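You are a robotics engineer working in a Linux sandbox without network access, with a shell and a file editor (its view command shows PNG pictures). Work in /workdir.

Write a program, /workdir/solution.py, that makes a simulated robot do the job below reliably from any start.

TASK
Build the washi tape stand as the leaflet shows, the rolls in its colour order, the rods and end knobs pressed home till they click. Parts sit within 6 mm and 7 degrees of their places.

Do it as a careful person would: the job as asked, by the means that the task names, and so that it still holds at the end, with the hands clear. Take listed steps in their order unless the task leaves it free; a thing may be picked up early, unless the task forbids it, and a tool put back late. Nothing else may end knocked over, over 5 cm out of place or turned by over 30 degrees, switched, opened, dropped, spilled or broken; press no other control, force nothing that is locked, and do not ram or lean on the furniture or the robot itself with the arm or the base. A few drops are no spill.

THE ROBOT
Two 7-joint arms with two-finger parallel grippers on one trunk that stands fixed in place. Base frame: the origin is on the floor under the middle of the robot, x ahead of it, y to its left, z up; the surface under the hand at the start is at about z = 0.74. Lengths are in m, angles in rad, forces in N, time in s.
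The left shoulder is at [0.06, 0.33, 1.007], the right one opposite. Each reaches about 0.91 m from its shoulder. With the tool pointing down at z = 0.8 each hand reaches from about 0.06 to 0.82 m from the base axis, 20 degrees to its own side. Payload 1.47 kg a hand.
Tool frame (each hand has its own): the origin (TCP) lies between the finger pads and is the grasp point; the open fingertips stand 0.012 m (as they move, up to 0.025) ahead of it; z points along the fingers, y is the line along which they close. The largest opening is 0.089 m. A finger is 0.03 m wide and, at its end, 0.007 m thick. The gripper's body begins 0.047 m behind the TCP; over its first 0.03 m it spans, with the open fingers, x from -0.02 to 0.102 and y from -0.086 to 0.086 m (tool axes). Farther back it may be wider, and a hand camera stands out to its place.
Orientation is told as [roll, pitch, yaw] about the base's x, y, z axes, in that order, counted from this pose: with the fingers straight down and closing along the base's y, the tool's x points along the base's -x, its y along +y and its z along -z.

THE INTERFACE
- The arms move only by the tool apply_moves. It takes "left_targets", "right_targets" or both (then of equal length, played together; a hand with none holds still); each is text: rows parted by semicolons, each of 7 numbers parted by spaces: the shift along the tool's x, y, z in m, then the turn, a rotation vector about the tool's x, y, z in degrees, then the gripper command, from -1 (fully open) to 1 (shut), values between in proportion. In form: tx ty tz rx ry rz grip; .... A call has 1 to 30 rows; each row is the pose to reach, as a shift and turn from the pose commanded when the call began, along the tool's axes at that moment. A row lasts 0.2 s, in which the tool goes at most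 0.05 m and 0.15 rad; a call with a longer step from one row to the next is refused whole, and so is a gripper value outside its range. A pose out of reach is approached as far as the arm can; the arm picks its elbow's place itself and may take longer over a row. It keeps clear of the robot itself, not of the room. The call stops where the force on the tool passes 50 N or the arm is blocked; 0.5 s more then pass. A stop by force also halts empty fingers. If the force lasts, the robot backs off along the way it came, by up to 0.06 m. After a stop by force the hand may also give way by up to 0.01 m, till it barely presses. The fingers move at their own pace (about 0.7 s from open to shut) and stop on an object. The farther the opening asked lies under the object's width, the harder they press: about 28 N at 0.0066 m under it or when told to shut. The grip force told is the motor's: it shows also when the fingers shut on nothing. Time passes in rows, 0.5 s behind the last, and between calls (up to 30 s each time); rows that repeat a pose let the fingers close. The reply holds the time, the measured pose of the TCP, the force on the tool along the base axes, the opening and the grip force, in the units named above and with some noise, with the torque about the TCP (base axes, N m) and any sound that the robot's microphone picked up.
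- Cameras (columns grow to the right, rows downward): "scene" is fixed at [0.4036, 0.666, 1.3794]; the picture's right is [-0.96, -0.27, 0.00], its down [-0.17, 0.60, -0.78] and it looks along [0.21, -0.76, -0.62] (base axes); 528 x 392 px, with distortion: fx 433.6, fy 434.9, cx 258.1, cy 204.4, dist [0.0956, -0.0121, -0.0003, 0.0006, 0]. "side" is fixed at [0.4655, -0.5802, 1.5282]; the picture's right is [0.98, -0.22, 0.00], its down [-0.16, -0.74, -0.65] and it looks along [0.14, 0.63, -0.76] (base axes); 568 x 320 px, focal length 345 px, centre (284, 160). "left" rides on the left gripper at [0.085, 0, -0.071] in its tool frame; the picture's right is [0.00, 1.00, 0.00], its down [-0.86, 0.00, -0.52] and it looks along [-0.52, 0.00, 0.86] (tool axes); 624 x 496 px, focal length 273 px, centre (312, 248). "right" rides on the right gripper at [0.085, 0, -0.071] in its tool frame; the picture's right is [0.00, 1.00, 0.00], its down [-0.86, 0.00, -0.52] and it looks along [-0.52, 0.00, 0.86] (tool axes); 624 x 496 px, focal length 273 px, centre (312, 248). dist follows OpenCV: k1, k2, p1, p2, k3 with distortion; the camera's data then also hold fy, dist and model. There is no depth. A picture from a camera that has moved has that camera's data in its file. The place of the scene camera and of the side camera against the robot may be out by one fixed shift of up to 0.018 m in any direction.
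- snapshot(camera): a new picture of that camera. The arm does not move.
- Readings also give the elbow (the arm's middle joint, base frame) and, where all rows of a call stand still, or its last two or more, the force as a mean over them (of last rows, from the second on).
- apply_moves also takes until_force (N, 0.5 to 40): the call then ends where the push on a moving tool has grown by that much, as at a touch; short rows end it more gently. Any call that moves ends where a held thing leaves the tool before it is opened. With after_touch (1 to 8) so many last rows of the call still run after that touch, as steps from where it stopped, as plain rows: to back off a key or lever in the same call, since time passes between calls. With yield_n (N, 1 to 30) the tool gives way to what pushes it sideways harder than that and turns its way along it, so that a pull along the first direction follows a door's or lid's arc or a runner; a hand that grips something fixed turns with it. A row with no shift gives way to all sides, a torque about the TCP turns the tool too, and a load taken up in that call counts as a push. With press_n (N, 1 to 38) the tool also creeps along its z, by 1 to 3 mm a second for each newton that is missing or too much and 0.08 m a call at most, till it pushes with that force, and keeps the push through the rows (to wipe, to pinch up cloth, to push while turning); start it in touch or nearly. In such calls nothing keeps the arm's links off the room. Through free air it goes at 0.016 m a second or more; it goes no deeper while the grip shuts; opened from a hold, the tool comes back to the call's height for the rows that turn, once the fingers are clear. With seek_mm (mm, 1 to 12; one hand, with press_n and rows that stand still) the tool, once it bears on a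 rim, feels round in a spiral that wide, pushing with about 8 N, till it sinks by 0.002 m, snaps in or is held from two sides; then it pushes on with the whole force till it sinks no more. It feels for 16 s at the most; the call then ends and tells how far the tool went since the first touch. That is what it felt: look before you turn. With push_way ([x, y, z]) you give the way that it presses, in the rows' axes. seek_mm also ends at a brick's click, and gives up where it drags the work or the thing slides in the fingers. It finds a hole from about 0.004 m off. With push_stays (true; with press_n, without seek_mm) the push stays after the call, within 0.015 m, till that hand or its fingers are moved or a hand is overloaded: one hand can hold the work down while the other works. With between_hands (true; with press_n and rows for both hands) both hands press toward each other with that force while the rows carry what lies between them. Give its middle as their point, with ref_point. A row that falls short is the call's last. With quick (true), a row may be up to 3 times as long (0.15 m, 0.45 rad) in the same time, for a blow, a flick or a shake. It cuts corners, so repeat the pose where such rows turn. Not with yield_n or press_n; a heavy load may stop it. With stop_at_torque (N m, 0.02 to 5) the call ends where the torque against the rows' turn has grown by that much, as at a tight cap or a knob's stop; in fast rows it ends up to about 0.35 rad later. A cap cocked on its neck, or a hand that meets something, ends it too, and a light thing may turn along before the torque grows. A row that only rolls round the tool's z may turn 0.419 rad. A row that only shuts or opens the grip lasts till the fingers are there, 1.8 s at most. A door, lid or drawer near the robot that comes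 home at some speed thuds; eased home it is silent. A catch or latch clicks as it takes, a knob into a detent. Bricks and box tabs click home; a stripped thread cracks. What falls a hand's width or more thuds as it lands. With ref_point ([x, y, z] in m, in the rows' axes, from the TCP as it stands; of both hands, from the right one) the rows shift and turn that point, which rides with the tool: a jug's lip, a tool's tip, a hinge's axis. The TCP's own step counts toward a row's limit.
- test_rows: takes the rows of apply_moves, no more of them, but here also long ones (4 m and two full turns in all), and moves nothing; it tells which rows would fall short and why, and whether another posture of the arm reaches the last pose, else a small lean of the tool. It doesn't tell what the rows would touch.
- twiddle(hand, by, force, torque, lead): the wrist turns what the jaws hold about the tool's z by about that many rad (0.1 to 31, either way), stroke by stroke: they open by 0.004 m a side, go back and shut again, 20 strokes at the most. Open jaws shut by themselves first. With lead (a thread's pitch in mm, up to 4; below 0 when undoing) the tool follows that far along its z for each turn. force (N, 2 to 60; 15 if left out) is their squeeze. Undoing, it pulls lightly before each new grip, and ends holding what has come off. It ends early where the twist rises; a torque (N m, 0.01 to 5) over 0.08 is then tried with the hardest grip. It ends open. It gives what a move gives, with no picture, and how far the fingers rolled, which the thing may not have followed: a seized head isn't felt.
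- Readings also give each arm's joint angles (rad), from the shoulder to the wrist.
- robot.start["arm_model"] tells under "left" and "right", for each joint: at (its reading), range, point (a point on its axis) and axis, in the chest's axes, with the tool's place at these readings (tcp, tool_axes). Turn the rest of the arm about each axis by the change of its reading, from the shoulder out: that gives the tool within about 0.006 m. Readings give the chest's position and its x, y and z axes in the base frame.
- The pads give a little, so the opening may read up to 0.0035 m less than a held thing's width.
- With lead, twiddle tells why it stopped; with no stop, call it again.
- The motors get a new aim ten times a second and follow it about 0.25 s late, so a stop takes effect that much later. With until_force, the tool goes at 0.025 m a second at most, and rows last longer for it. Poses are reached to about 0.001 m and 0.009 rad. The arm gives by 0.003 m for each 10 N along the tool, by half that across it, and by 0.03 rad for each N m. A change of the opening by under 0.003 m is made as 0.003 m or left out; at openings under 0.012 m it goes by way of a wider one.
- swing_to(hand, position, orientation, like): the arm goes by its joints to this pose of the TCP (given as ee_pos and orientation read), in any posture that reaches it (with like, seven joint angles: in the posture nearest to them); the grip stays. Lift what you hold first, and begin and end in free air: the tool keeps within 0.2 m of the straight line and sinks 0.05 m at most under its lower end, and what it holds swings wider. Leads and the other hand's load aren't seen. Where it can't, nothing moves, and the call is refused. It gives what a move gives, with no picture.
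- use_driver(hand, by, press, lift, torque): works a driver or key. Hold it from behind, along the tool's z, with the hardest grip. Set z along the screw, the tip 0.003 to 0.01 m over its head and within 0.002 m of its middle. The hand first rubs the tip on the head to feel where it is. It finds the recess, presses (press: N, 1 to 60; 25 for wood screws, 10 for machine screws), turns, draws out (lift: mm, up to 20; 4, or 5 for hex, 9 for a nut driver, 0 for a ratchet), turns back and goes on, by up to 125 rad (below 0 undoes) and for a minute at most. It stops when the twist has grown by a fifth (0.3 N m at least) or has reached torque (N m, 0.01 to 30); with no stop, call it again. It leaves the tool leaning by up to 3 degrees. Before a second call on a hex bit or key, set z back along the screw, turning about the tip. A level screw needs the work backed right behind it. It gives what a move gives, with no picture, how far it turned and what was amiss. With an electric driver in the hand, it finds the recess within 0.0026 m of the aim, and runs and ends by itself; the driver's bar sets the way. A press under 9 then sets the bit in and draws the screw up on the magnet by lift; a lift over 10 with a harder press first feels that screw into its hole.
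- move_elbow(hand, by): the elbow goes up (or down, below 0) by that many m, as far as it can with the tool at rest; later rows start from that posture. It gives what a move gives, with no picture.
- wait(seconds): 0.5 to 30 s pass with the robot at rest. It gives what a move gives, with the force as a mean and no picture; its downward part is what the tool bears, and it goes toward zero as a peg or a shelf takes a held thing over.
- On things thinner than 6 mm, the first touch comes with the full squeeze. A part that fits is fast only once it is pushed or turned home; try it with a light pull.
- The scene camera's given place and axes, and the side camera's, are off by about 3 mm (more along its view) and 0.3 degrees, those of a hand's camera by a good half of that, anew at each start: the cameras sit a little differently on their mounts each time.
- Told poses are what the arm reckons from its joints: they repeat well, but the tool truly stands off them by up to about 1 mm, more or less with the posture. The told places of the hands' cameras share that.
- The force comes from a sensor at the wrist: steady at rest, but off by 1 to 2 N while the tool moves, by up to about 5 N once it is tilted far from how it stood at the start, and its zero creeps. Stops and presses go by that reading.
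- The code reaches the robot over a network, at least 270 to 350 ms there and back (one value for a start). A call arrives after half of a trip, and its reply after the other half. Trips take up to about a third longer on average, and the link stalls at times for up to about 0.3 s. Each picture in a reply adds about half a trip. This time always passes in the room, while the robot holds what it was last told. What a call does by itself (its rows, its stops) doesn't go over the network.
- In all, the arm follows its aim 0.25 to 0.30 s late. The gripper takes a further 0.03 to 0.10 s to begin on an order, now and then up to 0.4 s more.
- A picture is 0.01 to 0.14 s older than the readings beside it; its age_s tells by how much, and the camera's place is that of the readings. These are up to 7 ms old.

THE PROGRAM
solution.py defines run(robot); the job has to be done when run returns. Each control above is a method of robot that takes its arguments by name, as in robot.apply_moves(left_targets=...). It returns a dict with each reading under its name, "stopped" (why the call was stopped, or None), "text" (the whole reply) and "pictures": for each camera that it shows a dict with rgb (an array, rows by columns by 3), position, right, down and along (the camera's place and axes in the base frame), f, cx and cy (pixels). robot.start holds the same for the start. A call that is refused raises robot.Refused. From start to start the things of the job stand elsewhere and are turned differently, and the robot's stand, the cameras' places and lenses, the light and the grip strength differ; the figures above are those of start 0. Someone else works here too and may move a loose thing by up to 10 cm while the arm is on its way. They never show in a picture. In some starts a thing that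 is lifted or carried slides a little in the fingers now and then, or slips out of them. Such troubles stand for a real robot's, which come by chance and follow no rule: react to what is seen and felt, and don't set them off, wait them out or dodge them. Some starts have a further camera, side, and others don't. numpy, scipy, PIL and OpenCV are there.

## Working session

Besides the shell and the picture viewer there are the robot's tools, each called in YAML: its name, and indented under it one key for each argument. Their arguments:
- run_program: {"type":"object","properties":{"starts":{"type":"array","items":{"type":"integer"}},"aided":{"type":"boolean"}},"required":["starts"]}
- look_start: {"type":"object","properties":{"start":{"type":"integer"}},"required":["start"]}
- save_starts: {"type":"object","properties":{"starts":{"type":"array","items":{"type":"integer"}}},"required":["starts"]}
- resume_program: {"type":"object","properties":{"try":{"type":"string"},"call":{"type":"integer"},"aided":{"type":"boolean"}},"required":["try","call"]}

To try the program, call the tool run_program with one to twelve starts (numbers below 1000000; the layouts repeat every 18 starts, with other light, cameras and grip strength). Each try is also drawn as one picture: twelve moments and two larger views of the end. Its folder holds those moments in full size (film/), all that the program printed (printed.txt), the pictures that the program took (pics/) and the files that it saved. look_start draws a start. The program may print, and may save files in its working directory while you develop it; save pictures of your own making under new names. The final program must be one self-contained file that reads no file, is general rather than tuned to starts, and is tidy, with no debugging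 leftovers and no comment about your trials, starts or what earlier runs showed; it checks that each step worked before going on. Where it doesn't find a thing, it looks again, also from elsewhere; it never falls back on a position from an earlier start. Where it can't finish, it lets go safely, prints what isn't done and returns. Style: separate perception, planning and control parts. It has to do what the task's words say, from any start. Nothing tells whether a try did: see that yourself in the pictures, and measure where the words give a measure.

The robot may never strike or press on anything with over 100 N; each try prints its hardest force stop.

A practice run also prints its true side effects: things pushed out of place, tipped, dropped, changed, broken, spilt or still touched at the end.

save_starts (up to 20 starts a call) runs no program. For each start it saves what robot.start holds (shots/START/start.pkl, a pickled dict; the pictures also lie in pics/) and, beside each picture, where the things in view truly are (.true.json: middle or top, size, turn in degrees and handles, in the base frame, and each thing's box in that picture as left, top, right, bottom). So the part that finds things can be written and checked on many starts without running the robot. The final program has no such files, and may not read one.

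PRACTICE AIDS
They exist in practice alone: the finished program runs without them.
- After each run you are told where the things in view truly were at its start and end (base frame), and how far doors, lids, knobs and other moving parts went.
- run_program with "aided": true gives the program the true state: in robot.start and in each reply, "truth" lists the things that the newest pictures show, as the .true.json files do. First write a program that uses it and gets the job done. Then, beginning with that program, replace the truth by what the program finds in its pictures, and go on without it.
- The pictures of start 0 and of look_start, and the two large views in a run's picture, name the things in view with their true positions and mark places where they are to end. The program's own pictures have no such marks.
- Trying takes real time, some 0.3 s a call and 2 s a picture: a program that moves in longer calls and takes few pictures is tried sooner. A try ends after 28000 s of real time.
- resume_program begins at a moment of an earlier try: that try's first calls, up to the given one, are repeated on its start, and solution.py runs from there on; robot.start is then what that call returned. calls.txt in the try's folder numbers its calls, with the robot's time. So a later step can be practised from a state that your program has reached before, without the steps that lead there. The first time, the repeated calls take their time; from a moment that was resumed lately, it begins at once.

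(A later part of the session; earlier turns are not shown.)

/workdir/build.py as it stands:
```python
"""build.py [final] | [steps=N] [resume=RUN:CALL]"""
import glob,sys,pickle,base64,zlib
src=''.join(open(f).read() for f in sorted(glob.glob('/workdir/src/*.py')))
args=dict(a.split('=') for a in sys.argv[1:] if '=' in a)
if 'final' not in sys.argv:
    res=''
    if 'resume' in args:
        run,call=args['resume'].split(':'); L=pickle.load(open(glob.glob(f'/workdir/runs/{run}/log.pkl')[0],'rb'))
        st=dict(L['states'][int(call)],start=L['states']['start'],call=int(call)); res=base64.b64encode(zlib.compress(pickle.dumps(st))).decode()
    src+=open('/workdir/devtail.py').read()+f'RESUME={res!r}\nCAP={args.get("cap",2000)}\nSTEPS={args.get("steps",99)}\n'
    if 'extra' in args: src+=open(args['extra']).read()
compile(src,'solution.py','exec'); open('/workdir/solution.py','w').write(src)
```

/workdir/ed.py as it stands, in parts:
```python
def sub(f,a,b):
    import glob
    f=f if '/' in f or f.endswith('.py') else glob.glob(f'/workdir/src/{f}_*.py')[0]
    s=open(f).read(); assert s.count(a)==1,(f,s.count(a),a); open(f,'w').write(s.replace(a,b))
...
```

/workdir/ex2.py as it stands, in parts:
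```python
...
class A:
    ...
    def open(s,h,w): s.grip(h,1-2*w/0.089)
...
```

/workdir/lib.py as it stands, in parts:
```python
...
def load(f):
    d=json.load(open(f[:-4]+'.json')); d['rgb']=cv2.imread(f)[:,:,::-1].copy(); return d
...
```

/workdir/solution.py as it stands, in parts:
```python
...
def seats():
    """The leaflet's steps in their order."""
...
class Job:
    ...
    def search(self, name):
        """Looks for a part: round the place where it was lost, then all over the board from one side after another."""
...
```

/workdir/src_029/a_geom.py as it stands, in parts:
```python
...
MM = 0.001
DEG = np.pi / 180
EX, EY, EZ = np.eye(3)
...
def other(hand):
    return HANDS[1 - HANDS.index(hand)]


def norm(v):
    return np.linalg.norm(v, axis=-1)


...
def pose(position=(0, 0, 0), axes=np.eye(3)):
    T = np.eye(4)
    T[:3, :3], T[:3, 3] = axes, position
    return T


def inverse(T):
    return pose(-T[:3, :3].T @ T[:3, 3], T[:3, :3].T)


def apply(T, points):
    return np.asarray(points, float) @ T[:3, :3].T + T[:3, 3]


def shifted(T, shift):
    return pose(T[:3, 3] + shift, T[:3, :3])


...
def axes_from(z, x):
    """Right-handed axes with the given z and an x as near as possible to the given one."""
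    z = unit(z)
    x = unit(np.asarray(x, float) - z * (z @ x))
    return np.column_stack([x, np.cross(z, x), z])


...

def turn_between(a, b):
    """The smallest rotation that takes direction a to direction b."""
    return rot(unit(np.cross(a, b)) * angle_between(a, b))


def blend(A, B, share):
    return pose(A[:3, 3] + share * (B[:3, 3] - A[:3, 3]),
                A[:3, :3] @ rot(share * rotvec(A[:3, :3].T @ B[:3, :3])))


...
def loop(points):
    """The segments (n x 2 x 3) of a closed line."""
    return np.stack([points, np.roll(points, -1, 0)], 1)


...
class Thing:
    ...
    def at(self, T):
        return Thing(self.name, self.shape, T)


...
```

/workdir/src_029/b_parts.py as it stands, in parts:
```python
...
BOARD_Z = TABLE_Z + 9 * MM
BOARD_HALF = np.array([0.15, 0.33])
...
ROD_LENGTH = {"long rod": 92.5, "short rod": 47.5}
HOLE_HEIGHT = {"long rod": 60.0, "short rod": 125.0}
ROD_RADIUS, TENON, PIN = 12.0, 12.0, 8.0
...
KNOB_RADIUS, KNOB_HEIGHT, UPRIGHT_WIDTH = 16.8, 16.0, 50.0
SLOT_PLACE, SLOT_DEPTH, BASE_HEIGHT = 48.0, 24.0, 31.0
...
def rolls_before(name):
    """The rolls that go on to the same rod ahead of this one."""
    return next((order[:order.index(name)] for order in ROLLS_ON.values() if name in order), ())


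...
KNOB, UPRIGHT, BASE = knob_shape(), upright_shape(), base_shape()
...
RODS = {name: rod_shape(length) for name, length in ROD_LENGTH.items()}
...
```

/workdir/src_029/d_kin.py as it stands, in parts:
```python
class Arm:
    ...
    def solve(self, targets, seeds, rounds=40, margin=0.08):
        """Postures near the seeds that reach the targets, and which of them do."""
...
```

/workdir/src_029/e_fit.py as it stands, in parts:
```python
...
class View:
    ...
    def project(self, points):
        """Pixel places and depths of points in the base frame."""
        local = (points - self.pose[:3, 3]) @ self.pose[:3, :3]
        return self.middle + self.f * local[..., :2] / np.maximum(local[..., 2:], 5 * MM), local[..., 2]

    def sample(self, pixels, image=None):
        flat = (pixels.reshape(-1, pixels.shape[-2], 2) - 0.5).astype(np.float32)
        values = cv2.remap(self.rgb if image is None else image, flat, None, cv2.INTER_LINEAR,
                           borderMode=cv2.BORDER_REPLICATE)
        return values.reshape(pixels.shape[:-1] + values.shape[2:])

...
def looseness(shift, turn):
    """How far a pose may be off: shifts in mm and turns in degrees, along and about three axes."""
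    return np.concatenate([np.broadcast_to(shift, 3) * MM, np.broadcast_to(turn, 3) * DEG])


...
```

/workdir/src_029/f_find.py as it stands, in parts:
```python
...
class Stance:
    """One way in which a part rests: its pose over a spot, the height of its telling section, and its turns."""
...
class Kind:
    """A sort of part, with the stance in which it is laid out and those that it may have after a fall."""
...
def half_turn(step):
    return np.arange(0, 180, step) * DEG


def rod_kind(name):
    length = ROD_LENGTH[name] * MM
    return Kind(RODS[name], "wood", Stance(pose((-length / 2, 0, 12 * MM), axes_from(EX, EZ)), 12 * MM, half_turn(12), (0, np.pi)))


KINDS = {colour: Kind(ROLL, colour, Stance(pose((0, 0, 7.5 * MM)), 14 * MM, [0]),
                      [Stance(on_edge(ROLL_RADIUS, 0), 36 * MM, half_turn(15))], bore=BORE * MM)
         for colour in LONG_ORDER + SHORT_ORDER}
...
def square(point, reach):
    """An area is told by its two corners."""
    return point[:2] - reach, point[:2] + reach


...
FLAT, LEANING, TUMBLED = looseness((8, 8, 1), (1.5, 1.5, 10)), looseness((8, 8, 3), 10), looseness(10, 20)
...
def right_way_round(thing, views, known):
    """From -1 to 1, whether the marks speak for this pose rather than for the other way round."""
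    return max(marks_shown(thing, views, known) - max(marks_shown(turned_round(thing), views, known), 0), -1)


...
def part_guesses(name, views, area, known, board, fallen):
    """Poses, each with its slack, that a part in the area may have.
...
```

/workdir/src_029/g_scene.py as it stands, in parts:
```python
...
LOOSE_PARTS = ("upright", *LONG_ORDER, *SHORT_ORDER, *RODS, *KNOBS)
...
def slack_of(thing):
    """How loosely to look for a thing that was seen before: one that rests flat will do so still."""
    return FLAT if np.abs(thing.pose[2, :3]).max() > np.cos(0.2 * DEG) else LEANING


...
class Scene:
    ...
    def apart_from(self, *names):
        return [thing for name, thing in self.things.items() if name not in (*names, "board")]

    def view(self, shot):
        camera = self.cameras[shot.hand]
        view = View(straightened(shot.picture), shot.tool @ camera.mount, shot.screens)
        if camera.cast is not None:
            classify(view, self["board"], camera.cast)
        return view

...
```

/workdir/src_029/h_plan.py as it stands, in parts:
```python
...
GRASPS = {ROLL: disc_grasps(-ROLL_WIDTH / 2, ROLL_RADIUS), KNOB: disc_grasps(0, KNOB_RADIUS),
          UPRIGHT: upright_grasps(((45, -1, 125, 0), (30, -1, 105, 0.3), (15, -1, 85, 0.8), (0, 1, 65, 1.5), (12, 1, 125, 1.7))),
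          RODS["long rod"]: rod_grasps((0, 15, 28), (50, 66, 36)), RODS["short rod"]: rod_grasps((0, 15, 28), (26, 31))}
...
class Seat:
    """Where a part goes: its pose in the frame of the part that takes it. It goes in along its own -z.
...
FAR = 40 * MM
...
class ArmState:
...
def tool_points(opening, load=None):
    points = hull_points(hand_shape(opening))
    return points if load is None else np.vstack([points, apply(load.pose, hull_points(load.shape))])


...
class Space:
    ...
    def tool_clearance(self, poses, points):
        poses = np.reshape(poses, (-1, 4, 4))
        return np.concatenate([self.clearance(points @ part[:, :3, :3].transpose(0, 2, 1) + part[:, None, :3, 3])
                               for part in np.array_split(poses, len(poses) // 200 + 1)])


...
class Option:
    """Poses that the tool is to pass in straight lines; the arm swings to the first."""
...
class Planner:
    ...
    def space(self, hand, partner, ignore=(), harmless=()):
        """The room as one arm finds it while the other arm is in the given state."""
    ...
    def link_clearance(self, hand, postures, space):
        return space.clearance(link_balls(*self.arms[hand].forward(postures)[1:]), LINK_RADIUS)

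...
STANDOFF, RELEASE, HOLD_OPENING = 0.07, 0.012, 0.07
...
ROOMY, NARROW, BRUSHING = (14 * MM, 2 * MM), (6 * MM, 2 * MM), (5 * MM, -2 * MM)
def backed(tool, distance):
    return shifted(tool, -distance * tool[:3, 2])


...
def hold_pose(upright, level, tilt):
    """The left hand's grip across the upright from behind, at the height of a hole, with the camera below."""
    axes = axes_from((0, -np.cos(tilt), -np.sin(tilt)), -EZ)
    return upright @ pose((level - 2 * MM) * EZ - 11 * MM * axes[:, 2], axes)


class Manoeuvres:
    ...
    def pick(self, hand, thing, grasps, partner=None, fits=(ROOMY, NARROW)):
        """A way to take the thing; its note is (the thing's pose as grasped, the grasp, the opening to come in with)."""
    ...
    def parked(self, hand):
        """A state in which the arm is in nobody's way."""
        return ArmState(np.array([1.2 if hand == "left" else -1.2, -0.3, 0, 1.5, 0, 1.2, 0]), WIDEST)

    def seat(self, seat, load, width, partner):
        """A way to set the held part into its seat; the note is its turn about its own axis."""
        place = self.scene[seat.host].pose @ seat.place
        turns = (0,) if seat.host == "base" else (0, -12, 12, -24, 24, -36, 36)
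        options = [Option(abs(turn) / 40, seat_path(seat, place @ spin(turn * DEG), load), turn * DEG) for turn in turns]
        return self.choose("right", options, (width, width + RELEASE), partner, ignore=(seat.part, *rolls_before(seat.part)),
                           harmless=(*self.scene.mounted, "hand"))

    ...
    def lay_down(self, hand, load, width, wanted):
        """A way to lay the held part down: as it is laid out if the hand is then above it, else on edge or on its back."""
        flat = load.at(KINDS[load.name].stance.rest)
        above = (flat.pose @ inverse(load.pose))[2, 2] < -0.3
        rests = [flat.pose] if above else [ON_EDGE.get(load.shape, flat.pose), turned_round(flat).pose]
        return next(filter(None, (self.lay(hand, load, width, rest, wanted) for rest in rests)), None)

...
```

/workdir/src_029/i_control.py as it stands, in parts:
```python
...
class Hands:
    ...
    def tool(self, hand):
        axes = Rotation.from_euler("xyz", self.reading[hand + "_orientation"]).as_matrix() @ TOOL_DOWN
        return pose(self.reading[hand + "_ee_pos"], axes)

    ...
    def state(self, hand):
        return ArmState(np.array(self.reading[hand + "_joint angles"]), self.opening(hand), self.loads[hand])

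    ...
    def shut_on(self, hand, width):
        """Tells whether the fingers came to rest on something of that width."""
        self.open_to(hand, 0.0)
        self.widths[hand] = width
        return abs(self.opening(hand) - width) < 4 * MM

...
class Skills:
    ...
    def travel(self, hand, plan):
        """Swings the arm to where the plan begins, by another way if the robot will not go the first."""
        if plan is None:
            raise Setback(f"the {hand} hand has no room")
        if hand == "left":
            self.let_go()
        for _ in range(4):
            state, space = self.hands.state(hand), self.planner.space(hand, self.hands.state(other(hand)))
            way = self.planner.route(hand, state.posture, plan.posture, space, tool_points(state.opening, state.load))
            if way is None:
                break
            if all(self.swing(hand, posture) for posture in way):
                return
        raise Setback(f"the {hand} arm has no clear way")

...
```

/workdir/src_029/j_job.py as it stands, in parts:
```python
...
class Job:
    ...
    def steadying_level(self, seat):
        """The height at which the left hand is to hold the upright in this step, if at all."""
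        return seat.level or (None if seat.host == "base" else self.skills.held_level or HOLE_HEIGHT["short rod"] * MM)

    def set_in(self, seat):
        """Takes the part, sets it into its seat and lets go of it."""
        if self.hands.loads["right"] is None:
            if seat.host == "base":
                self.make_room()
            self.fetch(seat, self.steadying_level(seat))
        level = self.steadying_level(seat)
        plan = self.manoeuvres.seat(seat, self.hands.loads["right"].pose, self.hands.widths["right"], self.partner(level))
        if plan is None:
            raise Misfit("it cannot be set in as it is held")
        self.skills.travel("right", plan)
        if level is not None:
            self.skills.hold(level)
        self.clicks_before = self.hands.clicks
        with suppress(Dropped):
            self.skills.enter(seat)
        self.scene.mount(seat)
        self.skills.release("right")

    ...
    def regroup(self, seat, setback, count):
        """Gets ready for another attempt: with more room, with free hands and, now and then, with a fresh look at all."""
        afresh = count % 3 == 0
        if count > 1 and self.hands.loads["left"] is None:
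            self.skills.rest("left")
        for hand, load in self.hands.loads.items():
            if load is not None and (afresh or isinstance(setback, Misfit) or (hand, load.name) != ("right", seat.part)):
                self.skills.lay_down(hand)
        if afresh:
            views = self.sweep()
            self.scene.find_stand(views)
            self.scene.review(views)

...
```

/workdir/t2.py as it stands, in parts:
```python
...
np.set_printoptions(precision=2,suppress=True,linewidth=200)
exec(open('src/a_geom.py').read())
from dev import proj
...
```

View /workdir/v/a.png

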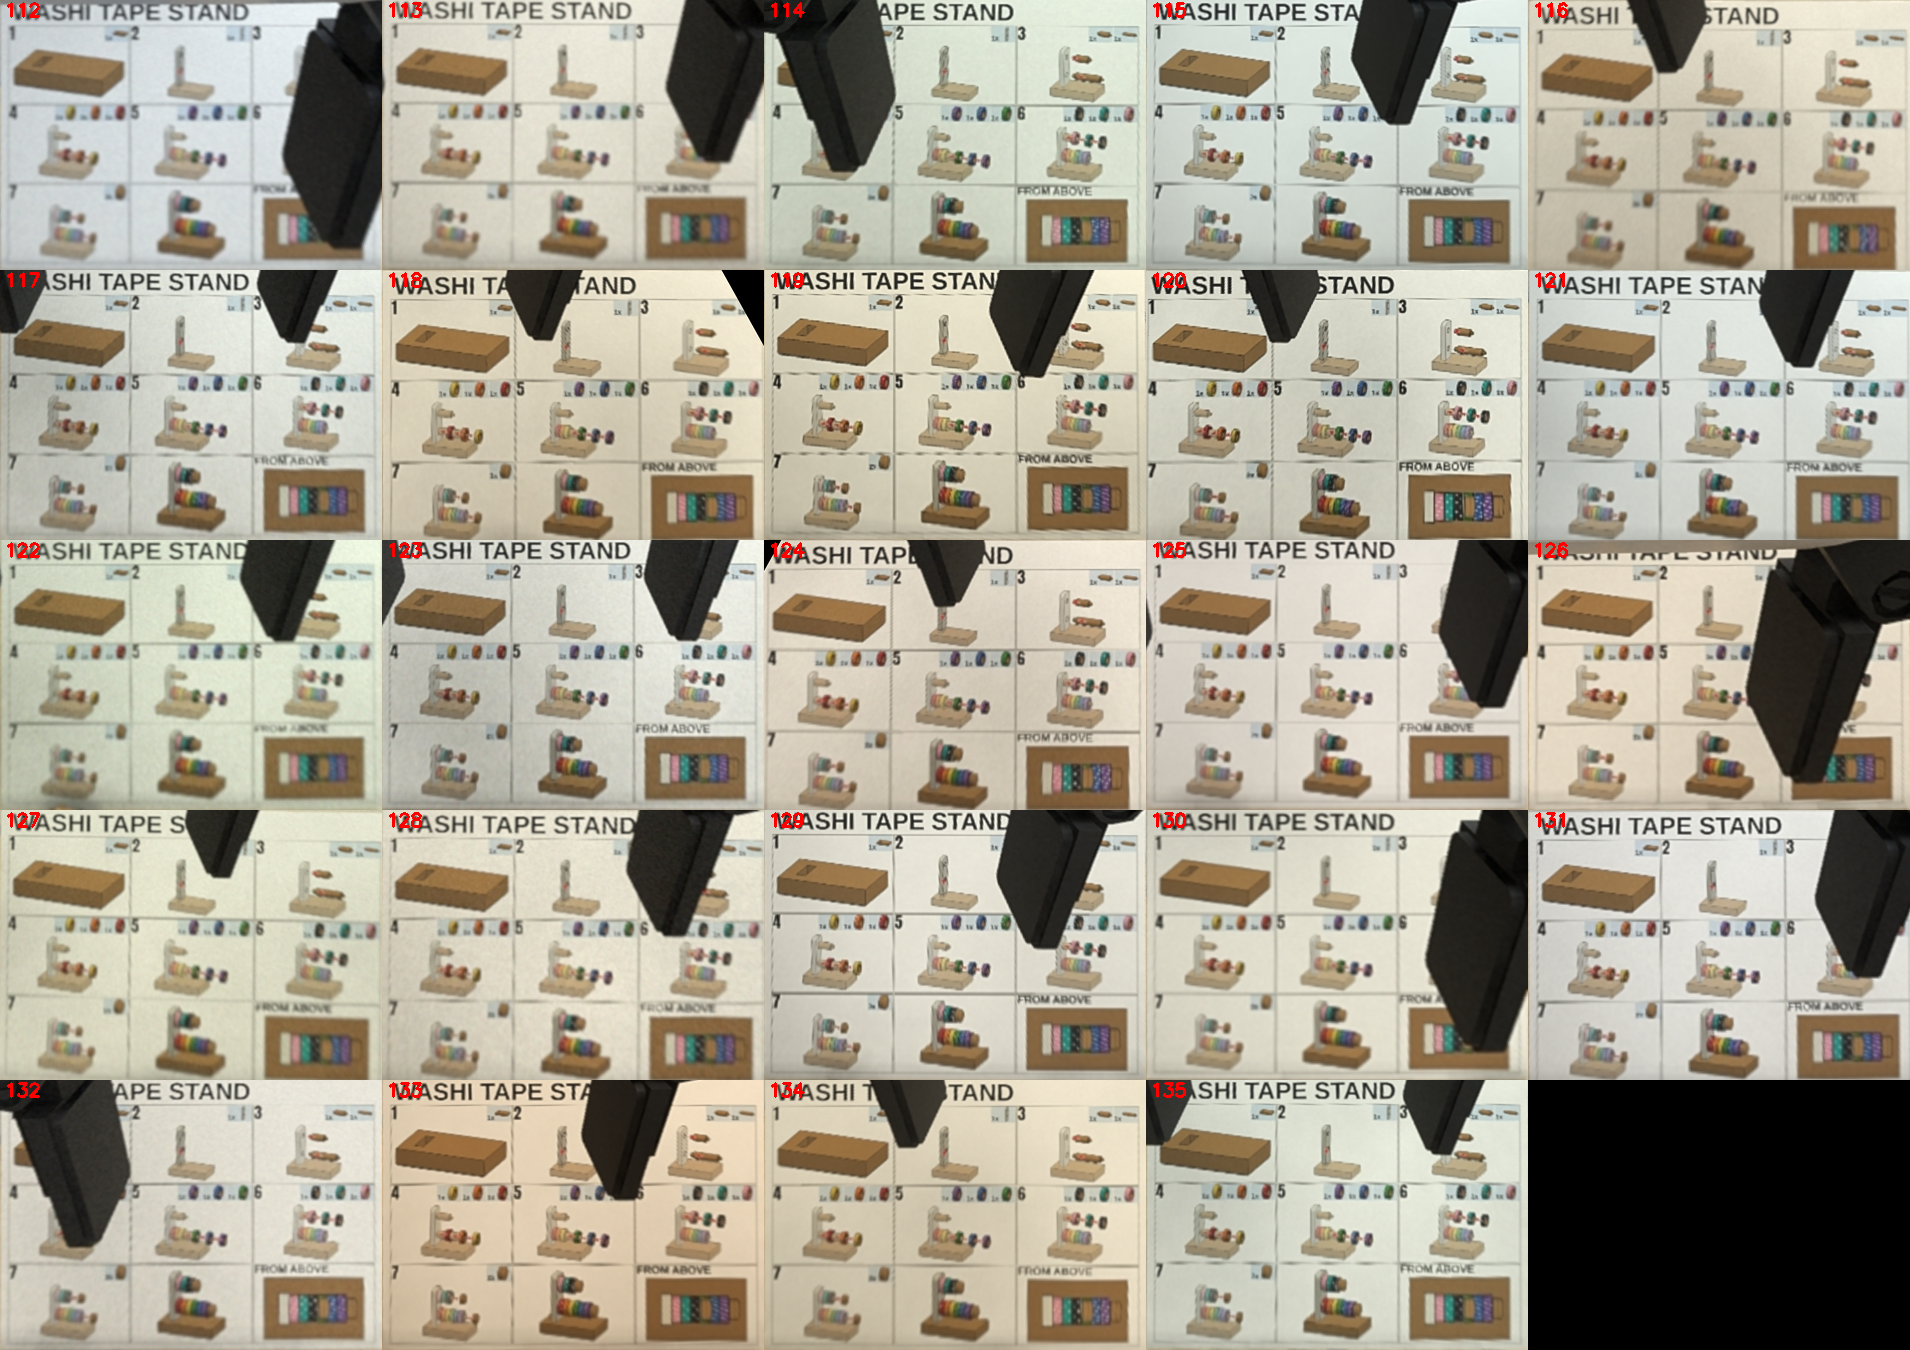

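```bash
cd /workdir && cat ed.py; python3 - <<'E'
import re
p='src/a_geom.py'; s=open(p).read()
old=s[s.index('def turn_between'):s.index('def blend')]
open(p,'w').write(s.replace(old,''))
E
rm -rf src_030; cp -r src src_030; awk 'length>120{print FILENAME":"FNR":"length": "$0}' src/*.py
```

```text
def sub(f,a,b):
    import glob
    f=f if '/' in f or f.endswith('.py') else glob.glob(f'/workdir/src/{f}_*.py')[0]
    s=open(f).read(); assert s.count(a)==1,(f,s.count(a),a); open(f,'w').write(s.replace(a,b))
def between(f,a,b,new):
    import glob
    f=f if '/' in f or f.endswith('.py') else glob.glob(f'/workdir/src/{f}_*.py')[0]
    s=open(f).read(); i=s.index(a); j=s.index(b,i+1) if b else len(s); open(f,'w').write(s[:i]+new+s[j:])
src/a_geom.py:201:125:     return Shape([Solid(apply(thing.pose, solid.corners), solid.smooth) for thing in things for solid in thing.shape.solids],
src/b_parts.py:75:130:     inner, middle, outer = ([circle(r)[:, [0, 2, 1]] + (0, -8, level) for level in HOLE_HEIGHT.values()] for r in (7.1, 8.1, 9.2))
src/e_fit.py:47:121:                 segments.append(loop(solid.corners[cv2.convexHull(pixels.astype(np.float32), returnPoints=False)[:, 0]]))
src/f_find.py:69:121:         odds[name] = (1 + ((red ** 2 + blue ** 2) / spread ** 2 + (light / range_) ** 2) / 8) ** -5.5 / (spread * range_)
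src/f_find.py:104:131:     return Kind(RODS[name], "wood", Stance(pose((-length / 2, 0, 12 * MM), axes_from(EX, EZ)), 12 * MM, half_turn(12), (0, np.pi)))
src/f_find.py:115:129:     "upright": Kind(UPRIGHT, "white", Stance(pose((-77 * MM, 0, 8 * MM), axes_from(EX, -EY)), 15 * MM, half_turn(5), (0, np.pi)),
src/f_find.py:190:126:                 across = (view.sample(view.project(apply(thing.pose, points) + shifts[:, None])[0], slopes) * normals).sum(-1)
src/f_find.py:273:124:     return thing, fit.support * min(share / 0.7, 1) * min(seen / 0.2, 1) * (1 + 0.25 * right_way_round(thing, views, known))
src/f_find.py:285:122:     """The thing in that of the guessed poses, each with its slack, which fits best, and its merit; or the best so far."""
src/f_find.py:319:136:     return [(thing.pose @ middle @ pose(axes=rot(turn)) @ inverse(middle), TUMBLED) for turn in np.kron([[-15], [15]], np.eye(3)) * DEG]
src/g_scene.py:72:126:                        looseness((4, 0.5, 4), (0.7, 8, 0.7)), tool[:3, :3], reaches=reaches, pivot=apply(tool, (0, 0, 0.012)))
src/g_scene.py:73:125:         return fit.support * (fit.count > 60) * (1 + 0.25 * min(right_way_round(load.at(fit.pose), [view], []), 0)), fit.pose
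src/g_scene.py:147:122:         """Batches of poses to try for a thing: near its last place, as far off as it may have been moved, or anywhere."""
src/g_scene.py:149:136:         table = square(board.centre + 0.02 * EX, BOARD_HALF + (0.07, 0.14)) if name in LOOSE_PARTS else square(board.centre, BOARD_HALF)
src/g_scene.py:157:122:                 yield [(way.pose, slack_of(last)) for way in ways] + part_guesses(name, views, area, known, board, fallen)
src/g_scene.py:178:122:             if name in (*self.mounted, *spare) or thing is None or (near is not None and norm(thing.centre - near) > 0.2):
src/g_scene.py:206:124:         """Fits the stand as built so far to the views, from where it was and from other guesses; tells whether it shows."""
src/g_scene.py:219:126:         found = candidates(kind, kind.stance, views, square(last[:3, 3], 0.22), self.apart_from(*self.mounted), self["board"])
src/g_scene.py:231:128:         fits = [fit_pose(host.at(shifted(host.pose, shift)), [view], looseness(2, 0.5), others=self.apart_from(seat.host, *rim),
src/h_plan.py:22:123:     return [corner_grasp((0, 0, foot + lift), -1, (1, 0, -1), EZ, 2 * radius, cost) for lift, cost in ((1.8, 0), (4.5, 1))]
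src/h_plan.py:65:127:     return [corner_grasp((10 * side, 0, station), -1, (-side, 0, -1), -EZ, 16, 1) for side in (-1, 1) for station in (85, 110)]
src/h_plan.py:68:125: # The grasps in which parts can be set into the stand with the seat in sight, and further ones that serve to move them about.
src/h_plan.py:70:129:           UPRIGHT: upright_grasps(((45, -1, 125, 0), (30, -1, 105, 0.3), (15, -1, 85, 0.8), (0, 1, 65, 1.5), (12, 1, 125, 1.7))),
src/h_plan.py:128:124:     steps = [Seat("upright", "base", pose((0, SLOT_PLACE * MM, (BASE_HEIGHT - SLOT_DEPTH) * MM)), SLOT_DEPTH * MM, 20 * MM)]
src/h_plan.py:130:134:         steps.append(Seat(rod, "upright", pose((0, -8 * MM, height * MM), axes_from(-EY, EZ)), TENON * MM, 5 * MM, height * MM, True))
src/h_plan.py:190:123:     """Which postures have the elbow up, before the shoulder and not folded tight, and the wrist not bent over backward."""
src/h_plan.py:289:127:         seeds = self.random.uniform((-0.6, -0.7, -0.7, 1.0, -1.8, 0.2, -3), (0.6, 0.7, 0.7, 2.6, 1.8, 1.8, 3), (len(paths), 7))
src/h_plan.py:301:123:             strain = np.maximum(strain, 0.08 / np.maximum(agility, 0.01) + 2 * np.maximum(0.5 - room, 0) + 1 - clear / FAR)
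src/h_plan.py:311:127:             return tools[:, :3, 3], np.minimum(space.tool_clearance(tools, points), self.link_clearance(hand, postures, space))
src/h_plan.py:351:121:         targets[:, :3, 3] += self.random.uniform((-0.06, -0.04, 0.02), (0.02, 0.04, 0.1 + 0.2 * spread), (len(seeds), 3))
src/h_plan.py:380:127:     return [backed(tool, back) for back in (STANDOFF, 0.045, 0.025, 0.01, 0)] + [shifted(tool, up * EZ) for up in (0.02, 0.06)]
src/h_plan.py:451:121:         """A way to take the thing; its note is (the thing's pose as grasped, the grasp, the opening to come in with)."""
src/h_plan.py:459:126:                 plans.append(self.choose(hand, options, (width + spare, width), partner, None, [thing.name], supports, least))
src/h_plan.py:466:123:         return self.planner.space(hand, self.states(other(hand)), [name]).tool_clearance(poses, tool_points(opening)).min()
src/h_plan.py:471:133:         options = [Option(abs(tilt - 45) / 30, [backed(hold_pose(upright, level, tilt * DEG), back) for back in (STANDOFF, 0.03, 0)],
src/h_plan.py:473:121:         return self.choose("left", options, (HOLD_OPENING, UPRIGHT_WIDTH * MM), self.parked("right"), ignore=["upright"],
src/h_plan.py:479:121:         return plan and ArmState(self.planner.arms["left"].solve(plan.poses[-1], plan.posture)[0][0], UPRIGHT_WIDTH * MM)
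src/h_plan.py:489:121:         options = [Option(abs(turn) / 40, seat_path(seat, place @ spin(turn * DEG), load), turn * DEG) for turn in turns]
src/h_plan.py:490:125:         return self.choose("right", options, (width, width + RELEASE), partner, ignore=(seat.part, *rolls_before(seat.part)),
src/h_plan.py:495:129:         plans = [(grasp, self.seat(seat, inverse(grasp.tool), grasp.width, partner)) for grasp in GRASPS[KINDS[seat.part].shape]]
src/h_plan.py:499:122:         """A way to bring the shut fingertips to the outer end of a part on the stand; the note is their turn about it."""
src/h_plan.py:500:129:         options = [Option(abs(turn) / 40, push_path(self.scene[name], turn * DEG), turn * DEG) for turn in (0, -15, 15, -30, 30)]
src/h_plan.py:511:124:         costs = 0.02 / np.maximum(room, 1e-4) + 2 * norm(spots - (0.4, -0.15, BOARD_Z)) + 1.0 * (np.abs(local[:, 0]) < 0.09)
src/h_plan.py:519:123:         """A way to lay the held part down: as it is laid out if the hand is then above it, else on edge or on its back."""
src/h_plan.py:526:128:         """A way to let the held part rest on a free spot, if possible one where it is as wanted; the note is its pose there."""
src/i_control.py:79:128:         self.play({hand: [shifted(self.aims[hand], -k / count * strains[hand]) for k in range(1, count + 1)] for hand in hands})
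src/i_control.py:260:129:         if not (self.hands.move("left", [backed(tool, 0.05), tool], touch=6) and self.hands.shut_on("left", UPRIGHT_WIDTH * MM)):
src/i_control.py:289:129:                 self.travel("right", self.manoeuvres.seat(seat, load.pose, self.hands.widths["right"], self.hands.state("left")))
src/i_control.py:309:136:             steps = {"right": min(step if push < 3 else 2.5 * MM, travel - gone + 0.5 * MM), "left": -np.clip(moved["left"], 0, 3 * MM)}
src/j_job.py:114:123:             self.skills.lay_down(hand, lambda laid: later.pick("right", laid, onward, parked("left"), [ROOMY]) is not None)
src/j_job.py:149:122:         plan = self.manoeuvres.seat(seat, self.hands.loads["right"].pose, self.hands.widths["right"], self.partner(level))
src/j_job.py:177:122:         """Gets ready for another attempt: with more room, with free hands and, now and then, with a fresh look at all."""
src/j_job.py:182:121:             if load is not None and (afresh or isinstance(setback, Misfit) or (hand, load.name) != ("right", seat.part)):
```

```bash
cd /workdir && cat > w1.py <<'E'
from ed import sub
import glob,ast
def brk(f,before,after,indent):
    """line break between two fragments that are parted by one space"""
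    sub(f,before+' '+after,before+'\n'+' '*indent+after)
brk('a','solid.corners), solid.smooth)','for thing in things for solid',18)
brk('b','for level in HOLE_HEIGHT.values()]','for r in (7.1',28)
sub('e','''                segments.append(loop(solid.corners[cv2.convexHull(pixels.astype(np.float32), returnPoints=False)[:, 0]]))
''','''                hull = cv2.convexHull(pixels.astype(np.float32), returnPoints=False)[:, 0]
                segments.append(loop(solid.corners[hull]))
''')
sub('f','''        odds[name] = (1 + ((red ** 2 + blue ** 2) / spread ** 2 + (light / range_) ** 2) / 8) ** -5.5 / (spread * range_)
''','''        unlike = (red ** 2 + blue ** 2) / spread ** 2 + (light / range_) ** 2
        odds[name] = (1 + unlike / 8) ** -5.5 / (spread * range_)
''')
sub('f','''    length = ROD_LENGTH[name] * MM
    return Kind(RODS[name], "wood", Stance(pose((-length / 2, 0, 12 * MM), axes_from(EX, EZ)), 12 * MM, half_turn(12), (0, np.pi)))
''','''    lying = pose((-ROD_LENGTH[name] * MM / 2, 0, 12 * MM), axes_from(EX, EZ))
    return Kind(RODS[name], "wood", Stance(lying, 12 * MM, half_turn(12), (0, np.pi)))
''')
brk('f','Kind(UPRIGHT, "white",','Stance(pose((-77 * MM, 0, 8',20)
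sub('f','''                across = (view.sample(view.project(apply(thing.pose, points) + shifts[:, None])[0], slopes) * normals).sum(-1)
''','''                pixels = view.project(apply(thing.pose, points) + shifts[:, None])[0]
                across = (view.sample(pixels, slopes) * normals).sum(-1)
''')
sub('f','''    return thing, fit.support * min(share / 0.7, 1) * min(seen / 0.2, 1) * (1 + 0.25 * right_way_round(thing, views, known))
''','''    merit = fit.support * min(share / 0.7, 1) * min(seen / 0.2, 1)
    return thing, merit * (1 + 0.25 * right_way_round(thing, views, known))
''')
sub('f','The thing in that of the guessed poses, each with its slack, which fits best, and its merit; or the best so far.','The thing in the best of the guessed poses, each with its slack, and its merit; or the best so far.')
brk('f','@ inverse(middle), TUMBLED)','for turn in np.kron',12)
sub('g','''                       looseness((4, 0.5, 4), (0.7, 8, 0.7)), tool[:3, :3], reaches=reaches, pivot=apply(tool, (0, 0, 0.012)))
        return fit.support * (fit.count > 60) * (1 + 0.25 * min(right_way_round(load.at(fit.pose), [view], []), 0)), fit.pose
''','''                       looseness((4, 0.5, 4), (0.7, 8, 0.7)), tool[:3, :3], reaches=reaches,
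                       pivot=apply(tool, (0, 0, 0.012)))
        doubt = min(right_way_round(load.at(fit.pose), [view], []), 0)
        return fit.support * (fit.count > 60) * (1 + 0.25 * doubt), fit.pose
''')
sub('g','Batches of poses to try for a thing: near its last place, as far off as it may have been moved, or anywhere.','Batches of poses to try: near the last place, as far off as the thing may have been moved, or anywhere.')
sub('g','''        table = square(board.centre + 0.02 * EX, BOARD_HALF + (0.07, 0.14)) if name in LOOSE_PARTS else square(board.centre, BOARD_HALF)
''','''        table = (square(board.centre + 0.02 * EX, BOARD_HALF + (0.07, 0.14)) if name in LOOSE_PARTS
                 else square(board.centre, BOARD_HALF))
''')
sub('g','''                yield [(way.pose, slack_of(last)) for way in ways] + part_guesses(name, views, area, known, board, fallen)
''','''                yield ([(way.pose, slack_of(last)) for way in ways]
                       + part_guesses(name, views, area, known, board, fallen))
''')
sub('g','''            if name in (*self.mounted, *spare) or thing is None or (near is not None and norm(thing.centre - near) > 0.2):
                continue
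''','''            if name in (*self.mounted, *spare) or thing is None:
                continue
            if near is not None and norm(thing.centre - near) > 0.2:
                continue
''')
sub('g','Fits the stand as built so far to the views, from where it was and from other guesses; tells whether it shows.','Fits the stand as built so far to the views, from its last place and the guesses; tells whether it shows.')
brk('g','square(last[:3, 3], 0.22),','self.apart_from(*self.mounted), self["board"])',27)
sub('g','''[view], looseness(2, 0.5), others=self.apart_from(seat.host, *rim),
                         reaches=''','''[view], looseness(2, 0.5),
                         others=self.apart_from(seat.host, *rim), reaches=''')
brk('h','EZ, 2 * radius, cost)','for lift, cost in ((1.8',12)
brk('h','-EZ, 16, 1)','for side in (-1, 1) for station',12)
sub('h','# The grasps in which parts can be set into the stand with the seat in sight, and further ones that serve to move them about.','# The grasps in which parts can be set into the stand with the seat in sight, and spare ones to move them about.')
brk('h','(15, -1, 85, 0.8),','(0, 1, 65, 1.5)',35)
sub('h','''    steps = [Seat("upright", "base", pose((0, SLOT_PLACE * MM, (BASE_HEIGHT - SLOT_DEPTH) * MM)), SLOT_DEPTH * MM, 20 * MM)]
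''','''    slot = pose((0, SLOT_PLACE * MM, (BASE_HEIGHT - SLOT_DEPTH) * MM))
    steps = [Seat("upright", "base", slot, SLOT_DEPTH * MM, 20 * MM)]
''')
sub('h','''        steps.append(Seat(rod, "upright", pose((0, -8 * MM, height * MM), axes_from(-EY, EZ)), TENON * MM, 5 * MM, height * MM, True))
''','''        place = pose((0, -8 * MM, height * MM), axes_from(-EY, EZ))
        steps.append(Seat(rod, "upright", place, TENON * MM, 5 * MM, height * MM, True))
''')
sub('h','Which postures have the elbow up, before the shoulder and not folded tight, and the wrist not bent over backward.','Which postures have the elbow up, before the shoulder and not folded tight, and the wrist not bent backward.')
brk('h','(0.6, 0.7, 0.7, 2.6, 1.8, 1.8, 3),','(len(paths), 7))',36)
sub('h','''            strain = np.maximum(strain, 0.08 / np.maximum(agility, 0.01) + 2 * np.maximum(0.5 - room, 0) + 1 - clear / FAR)
''','''            stiffness = 0.08 / np.maximum(agility, 0.01) + 2 * np.maximum(0.5 - room, 0)
            strain = np.maximum(strain, stiffness + 1 - clear / FAR)
''')
sub('h','''            return tools[:, :3, 3], np.minimum(space.tool_clearance(tools, points), self.link_clearance(hand, postures, space))
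''','''            clear = np.minimum(space.tool_clearance(tools, points), self.link_clearance(hand, postures, space))
            return tools[:, :3, 3], clear
''')
brk('h','(0.02, 0.04, 0.1 + 0.2 * spread),','(len(seeds), 3))',49)
sub('h','''    return [backed(tool, back) for back in (STANDOFF, 0.045, 0.025, 0.01, 0)] + [shifted(tool, up * EZ) for up in (0.02, 0.06)]
''','''    return ([backed(tool, back) for back in (STANDOFF, 0.045, 0.025, 0.01, 0)]
            + [shifted(tool, up * EZ) for up in (0.02, 0.06)])
''')
sub('h',"A way to take the thing; its note is (the thing's pose as grasped, the grasp, the opening to come in with).","A way to take the thing; the note is (its pose as grasped, the grasp, the opening to come in with).")
brk('h','(width + spare, width), partner, None,','[thing.name], supports, least))',41)
sub('h','''        return self.planner.space(hand, self.states(other(hand)), [name]).tool_clearance(poses, tool_points(opening)).min()
''','''        space = self.planner.space(hand, self.states(other(hand)), [name])
        return space.tool_clearance(poses, tool_points(opening)).min()
''')
sub('h','''        options = [Option(abs(tilt - 45) / 30, [backed(hold_pose(upright, level, tilt * DEG), back) for back in (STANDOFF, 0.03, 0)],
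''','''        options = [Option(abs(tilt - 45) / 30,
                          [backed(hold_pose(upright, level, tilt * DEG), back) for back in (STANDOFF, 0.03, 0)],
''')
sub('h','''self.parked("right"), ignore=["upright"],
                           harmless=''','''self.parked("right"),
                           ignore=["upright"], harmless=''')
sub('h','''        return plan and ArmState(self.planner.arms["left"].solve(plan.poses[-1], plan.posture)[0][0], UPRIGHT_WIDTH * MM)
''','''        if plan is None:
            return None
        return ArmState(self.planner.arms["left"].solve(plan.poses[-1], plan.posture)[0][0], UPRIGHT_WIDTH * MM)
''')
brk('h','load), turn * DEG)','for turn in turns]',19)
sub('h','''partner, ignore=(seat.part, *rolls_before(seat.part)),
                           harmless=''','''partner,
                           ignore=(seat.part, *rolls_before(seat.part)), harmless=''')
brk('h','grasp.width, partner))','for grasp in GRASPS[KINDS',17)
sub('h','A way to bring the shut fingertips to the outer end of a part on the stand; the note is their turn about it.','A way to bring the shut fingertips to the outer end of a mounted part; the note is their turn about it.')
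brk('h','turn * DEG), turn * DEG)','for turn in (0, -15',19)
sub('h','''        costs = 0.02 / np.maximum(room, 1e-4) + 2 * norm(spots - (0.4, -0.15, BOARD_Z)) + 1.0 * (np.abs(local[:, 0]) < 0.09)
''','''        in_line = np.abs(local[:, 0]) < 0.09
        costs = 0.02 / np.maximum(room, 1e-4) + 2 * norm(spots - (0.4, -0.15, BOARD_Z)) + in_line
''')
sub('h','A way to lay the held part down: as it is laid out if the hand is then above it, else on edge or on its back.','A way to lay the held part down: flat if the hand is then above it, else on edge or on its back.')
sub('h','A way to let the held part rest on a free spot, if possible one where it is as wanted; the note is its pose there.','A way to let the held part rest on a free spot, as wanted if possible; the note is its pose there.')
brk('i','for k in range(1, count + 1)]','for hand in hands})',19)
sub('i','''tool], touch=6) and self.hands.shut_on(''','''tool], touch=6)
                and self.hands.shut_on(''')
sub('i','''                self.travel("right", self.manoeuvres.seat(seat, load.pose, self.hands.widths["right"], self.hands.state("left")))
''','''                plan = self.manoeuvres.seat(seat, load.pose, self.hands.widths["right"], self.hands.state("left"))
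                self.travel("right", plan)
''')
brk('i','travel - gone + 0.5 * MM),','"left": -np.clip',21)
sub('j','''self.skills.lay_down(hand, lambda laid: later.pick("right", laid, onward, parked("left"), [ROOMY]) is not None)''','''self.skills.lay_down(hand, lambda laid: bool(later.pick("right", laid, onward, parked("left"), [ROOMY])))''')
sub('j','''        level = self.steadying_level(seat)
        plan = self.manoeuvres.seat(seat, self.hands.loads["right"].pose, self.hands''','''        level, load = self.steadying_level(seat), self.hands.loads["right"]
        plan = self.manoeuvres.seat(seat, load.pose, self.hands''')
sub('j','Gets ready for another attempt: with more room, with free hands and, now and then, with a fresh look at all.','Gets ready for another attempt: with more room, free hands and, now and then, a fresh look at all.')
sub('j','''        afresh = count % 3 == 0
''','''        afresh, misfit = count % 3 == 0, isinstance(setback, Misfit)
''')
sub('j','afresh or isinstance(setback, Misfit) or','afresh or misfit or')
E
python3 w1.py && awk 'length>120{print FILENAME":"FNR":"length": "$0}' src/*.py; python3 - <<'E'
import glob,ast,difflib
def U(d):
    t=ast.parse(''.join(open(f).read() for f in sorted(glob.glob(f'/workdir/{d}/*.py'))))
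    for n in ast.walk(t):
        if isinstance(n,(ast.FunctionDef,ast.ClassDef)) and ast.get_docstring(n) and len(n.body)>1: n.body=n.body[1:]
    return ast.unparse(t).split('\n')
print('\n'.join(l[:190] for l in difflib.unified_diff(U('src_030'),U('src'),n=0,lineterm='') if not l.startswith('@@')))
E
```

```text
--- 
+++ 
-                segments.append(loop(solid.corners[cv2.convexHull(pixels.astype(np.float32), returnPoints=False)[:, 0]]))
+                hull = cv2.convexHull(pixels.astype(np.float32), returnPoints=False)[:, 0]
+                segments.append(loop(solid.corners[hull]))
-        odds[name] = (1 + ((red ** 2 + blue ** 2) / spread ** 2 + (light / range_) ** 2) / 8) ** (-5.5) / (spread * range_)
+        unlike = (red ** 2 + blue ** 2) / spread ** 2 + (light / range_) ** 2
+        odds[name] = (1 + unlike / 8) ** (-5.5) / (spread * range_)
-    length = ROD_LENGTH[name] * MM
-    return Kind(RODS[name], 'wood', Stance(pose((-length / 2, 0, 12 * MM), axes_from(EX, EZ)), 12 * MM, half_turn(12), (0, np.pi)))
+    lying = pose((-ROD_LENGTH[name] * MM / 2, 0, 12 * MM), axes_from(EX, EZ))
+    return Kind(RODS[name], 'wood', Stance(lying, 12 * MM, half_turn(12), (0, np.pi)))
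-                across = (view.sample(view.project(apply(thing.pose, points) + shifts[:, None])[0], slopes) * normals).sum(-1)
+                pixels = view.project(apply(thing.pose, points) + shifts[:, None])[0]
+                across = (view.sample(pixels, slopes) * normals).sum(-1)
-    return (thing, fit.support * min(share / 0.7, 1) * min(seen / 0.2, 1) * (1 + 0.25 * right_way_round(thing, views, known)))
+    merit = fit.support * min(share / 0.7, 1) * min(seen / 0.2, 1)
+    return (thing, merit * (1 + 0.25 * right_way_round(thing, views, known)))
-        return (fit.support * (fit.count > 60) * (1 + 0.25 * min(right_way_round(load.at(fit.pose), [view], []), 0)), fit.pose)
+        doubt = min(right_way_round(load.at(fit.pose), [view], []), 0)
+        return (fit.support * (fit.count > 60) * (1 + 0.25 * doubt), fit.pose)
-            if name in (*self.mounted, *spare) or thing is None or (near is not None and norm(thing.centre - near) > 0.2):
+            if name in (*self.mounted, *spare) or thing is None:
+                continue
+            if near is not None and norm(thing.centre - near) > 0.2:
-    steps = [Seat('upright', 'base', pose((0, SLOT_PLACE * MM, (BASE_HEIGHT - SLOT_DEPTH) * MM)), SLOT_DEPTH * MM, 20 * MM)]
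+    slot = pose((0, SLOT_PLACE * MM, (BASE_HEIGHT - SLOT_DEPTH) * MM))
+    steps = [Seat('upright', 'base', slot, SLOT_DEPTH * MM, 20 * MM)]
-        steps.append(Seat(rod, 'upright', pose((0, -8 * MM, height * MM), axes_from(-EY, EZ)), TENON * MM, 5 * MM, height * MM, True))
+        place = pose((0, -8 * MM, height * MM), axes_from(-EY, EZ))
+        steps.append(Seat(rod, 'upright', place, TENON * MM, 5 * MM, height * MM, True))
-            strain = np.maximum(strain, 0.08 / np.maximum(agility, 0.01) + 2 * np.maximum(0.5 - room, 0) + 1 - clear / FAR)
+            stiffness = 0.08 / np.maximum(agility, 0.01) + 2 * np.maximum(0.5 - room, 0)
+            strain = np.maximum(strain, stiffness + 1 - clear / FAR)
-            return (tools[:, :3, 3], np.minimum(space.tool_clearance(tools, points), self.link_clearance(hand, postures, space)))
+            clear = np.minimum(space.tool_clearance(tools, points), self.link_clearance(hand, postures, space))
+            return (tools[:, :3, 3], clear)
-        return self.planner.space(hand, self.states(other(hand)), [name]).tool_clearance(poses, tool_points(opening)).min()
+        space = self.planner.space(hand, self.states(other(hand)), [name])
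+        return space.tool_clearance(poses, tool_points(opening)).min()
-        return plan and ArmState(self.planner.arms['left'].solve(plan.poses[-1], plan.posture)[0][0], UPRIGHT_WIDTH * MM)
+        if plan is None:
+            return None
+        return ArmState(self.planner.arms['left'].solve(plan.poses[-1], plan.posture)[0][0], UPRIGHT_WIDTH * MM)
-        costs = 0.02 / np.maximum(room, 0.0001) + 2 * norm(spots - (0.4, -0.15, BOARD_Z)) + 1.0 * (np.abs(local[:, 0]) < 0.09)
+        in_line = np.abs(local[:, 0]) < 0.09
+        costs = 0.02 / np.maximum(room, 0.0001) + 2 * norm(spots - (0.4, -0.15, BOARD_Z)) + in_line
-                self.travel('right', self.manoeuvres.seat(seat, load.pose, self.hands.widths['right'], self.hands.state('left')))
+                plan = self.manoeuvres.seat(seat, load.pose, self.hands.widths['right'], self.hands.state('left'))
+                self.travel('right', plan)
-            self.skills.lay_down(hand, lambda laid: later.pick('right', laid, onward, parked('left'), [ROOMY]) is not None)
+            self.skills.lay_down(hand, lambda laid: bool(later.pick('right', laid, onward, parked('left'), [ROOMY])))
-        level = self.steadying_level(seat)
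-        plan = self.manoeuvres.seat(seat, self.hands.loads['right'].pose, self.hands.widths['right'], self.partner(level))
+        level, load = (self.steadying_level(seat), self.hands.loads['right'])
+        plan = self.manoeuvres.seat(seat, load.pose, self.hands.widths['right'], self.partner(level))
-        afresh = count % 3 == 0
+        afresh, misfit = (count % 3 == 0, isinstance(setback, Misfit))
-            if load is not None and (afresh or isinstance(setback, Misfit) or (hand, load.name) != ('right', seat.part)):
+            if load is not None and (afresh or misfit or (hand, load.name) != ('right', seat.part)):
```

```bash
cd /workdir && rm -rf src_030 && cp -r src src_030 && python3 build.py final && python3 - <<'E'
s=open('/workdir/solution.py').read().rstrip('\n')+'\n'
open('/workdir/solution.py','w').write(s)
import re
print(len(s.split('\n')), [w for w in ('open(','pickle','truth','DEV','_log','imwrite','TODO') if re.search(r'(?<![_a-z])'+re.escape(w),s)])
print('\n'.join(l for l in s.split('\n') if l.strip().startswith('#') and '====' not in l))
E
tail -12 solution.py; python3 unused.py; OMP_NUM_THREADS=1 python3 -c "import solution; print(len(solution.seats()))"; md5sum solution.py; cp solution.py final_030.py
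```

```text
2329 []
# Models: geometry
# Models: the kit (sizes in mm)
# A held roll's face is in shade. Its tilt shows by the far rim of the bore, which looks wider against the light.
# Models: the robot (sizes in mm)
# Perception: fitting shapes to the edges in pictures
# Perception: finding the parts
# Colours as (red, green, blue) over the board's grey, with their spread in tint and in log brightness.
        # Whatever the light, the board is the least warm of the large surfaces before the robot.
# Perception: the cameras and what is known of the scene
    # An edge in the background may have caught the fit, so it is tried again from close by.
        # Of a rod that is full little shows, but its last roll hangs on it with small play.
# Planning: grasps and seats
# The grasps in which parts can be set into the stand with the seat in sight, and spare ones to move them about.
# A part that lies the wrong way up is turned over in two goes: it is taken in a righting grasp and set down on edge.
# Planning: room to move
# The robot itself keeps its arms farther from each other than their size calls for.
# Planning: manoeuvres
# How much wider than a part the fingers come in, and how near they may come to other things.
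# Control: the hands
# Control: skills
# The hand dips under a firm push, so parts that snap are aimed this much high.
# The job
                if "board" in self.scene.things:
                    self.skills.rest(hand)


def run(robot):
    job = Job(robot)
    try:
        job.build()
        print("The stand is built.")
    except Exception as reason:
        print(f"Stopped: {reason}. Not done: {', '.join(seat.part for seat in job.steps)}.")
    job.leave()
def run
var score 753
var score 758
local candidates_on score
local candidates_on score
longest [119, 119, 119, 120, 120, 120, 120, 120] over120 0 lines 2330
14
b16b7d44cb15fc510be1ace46dc17890  solution.py
```

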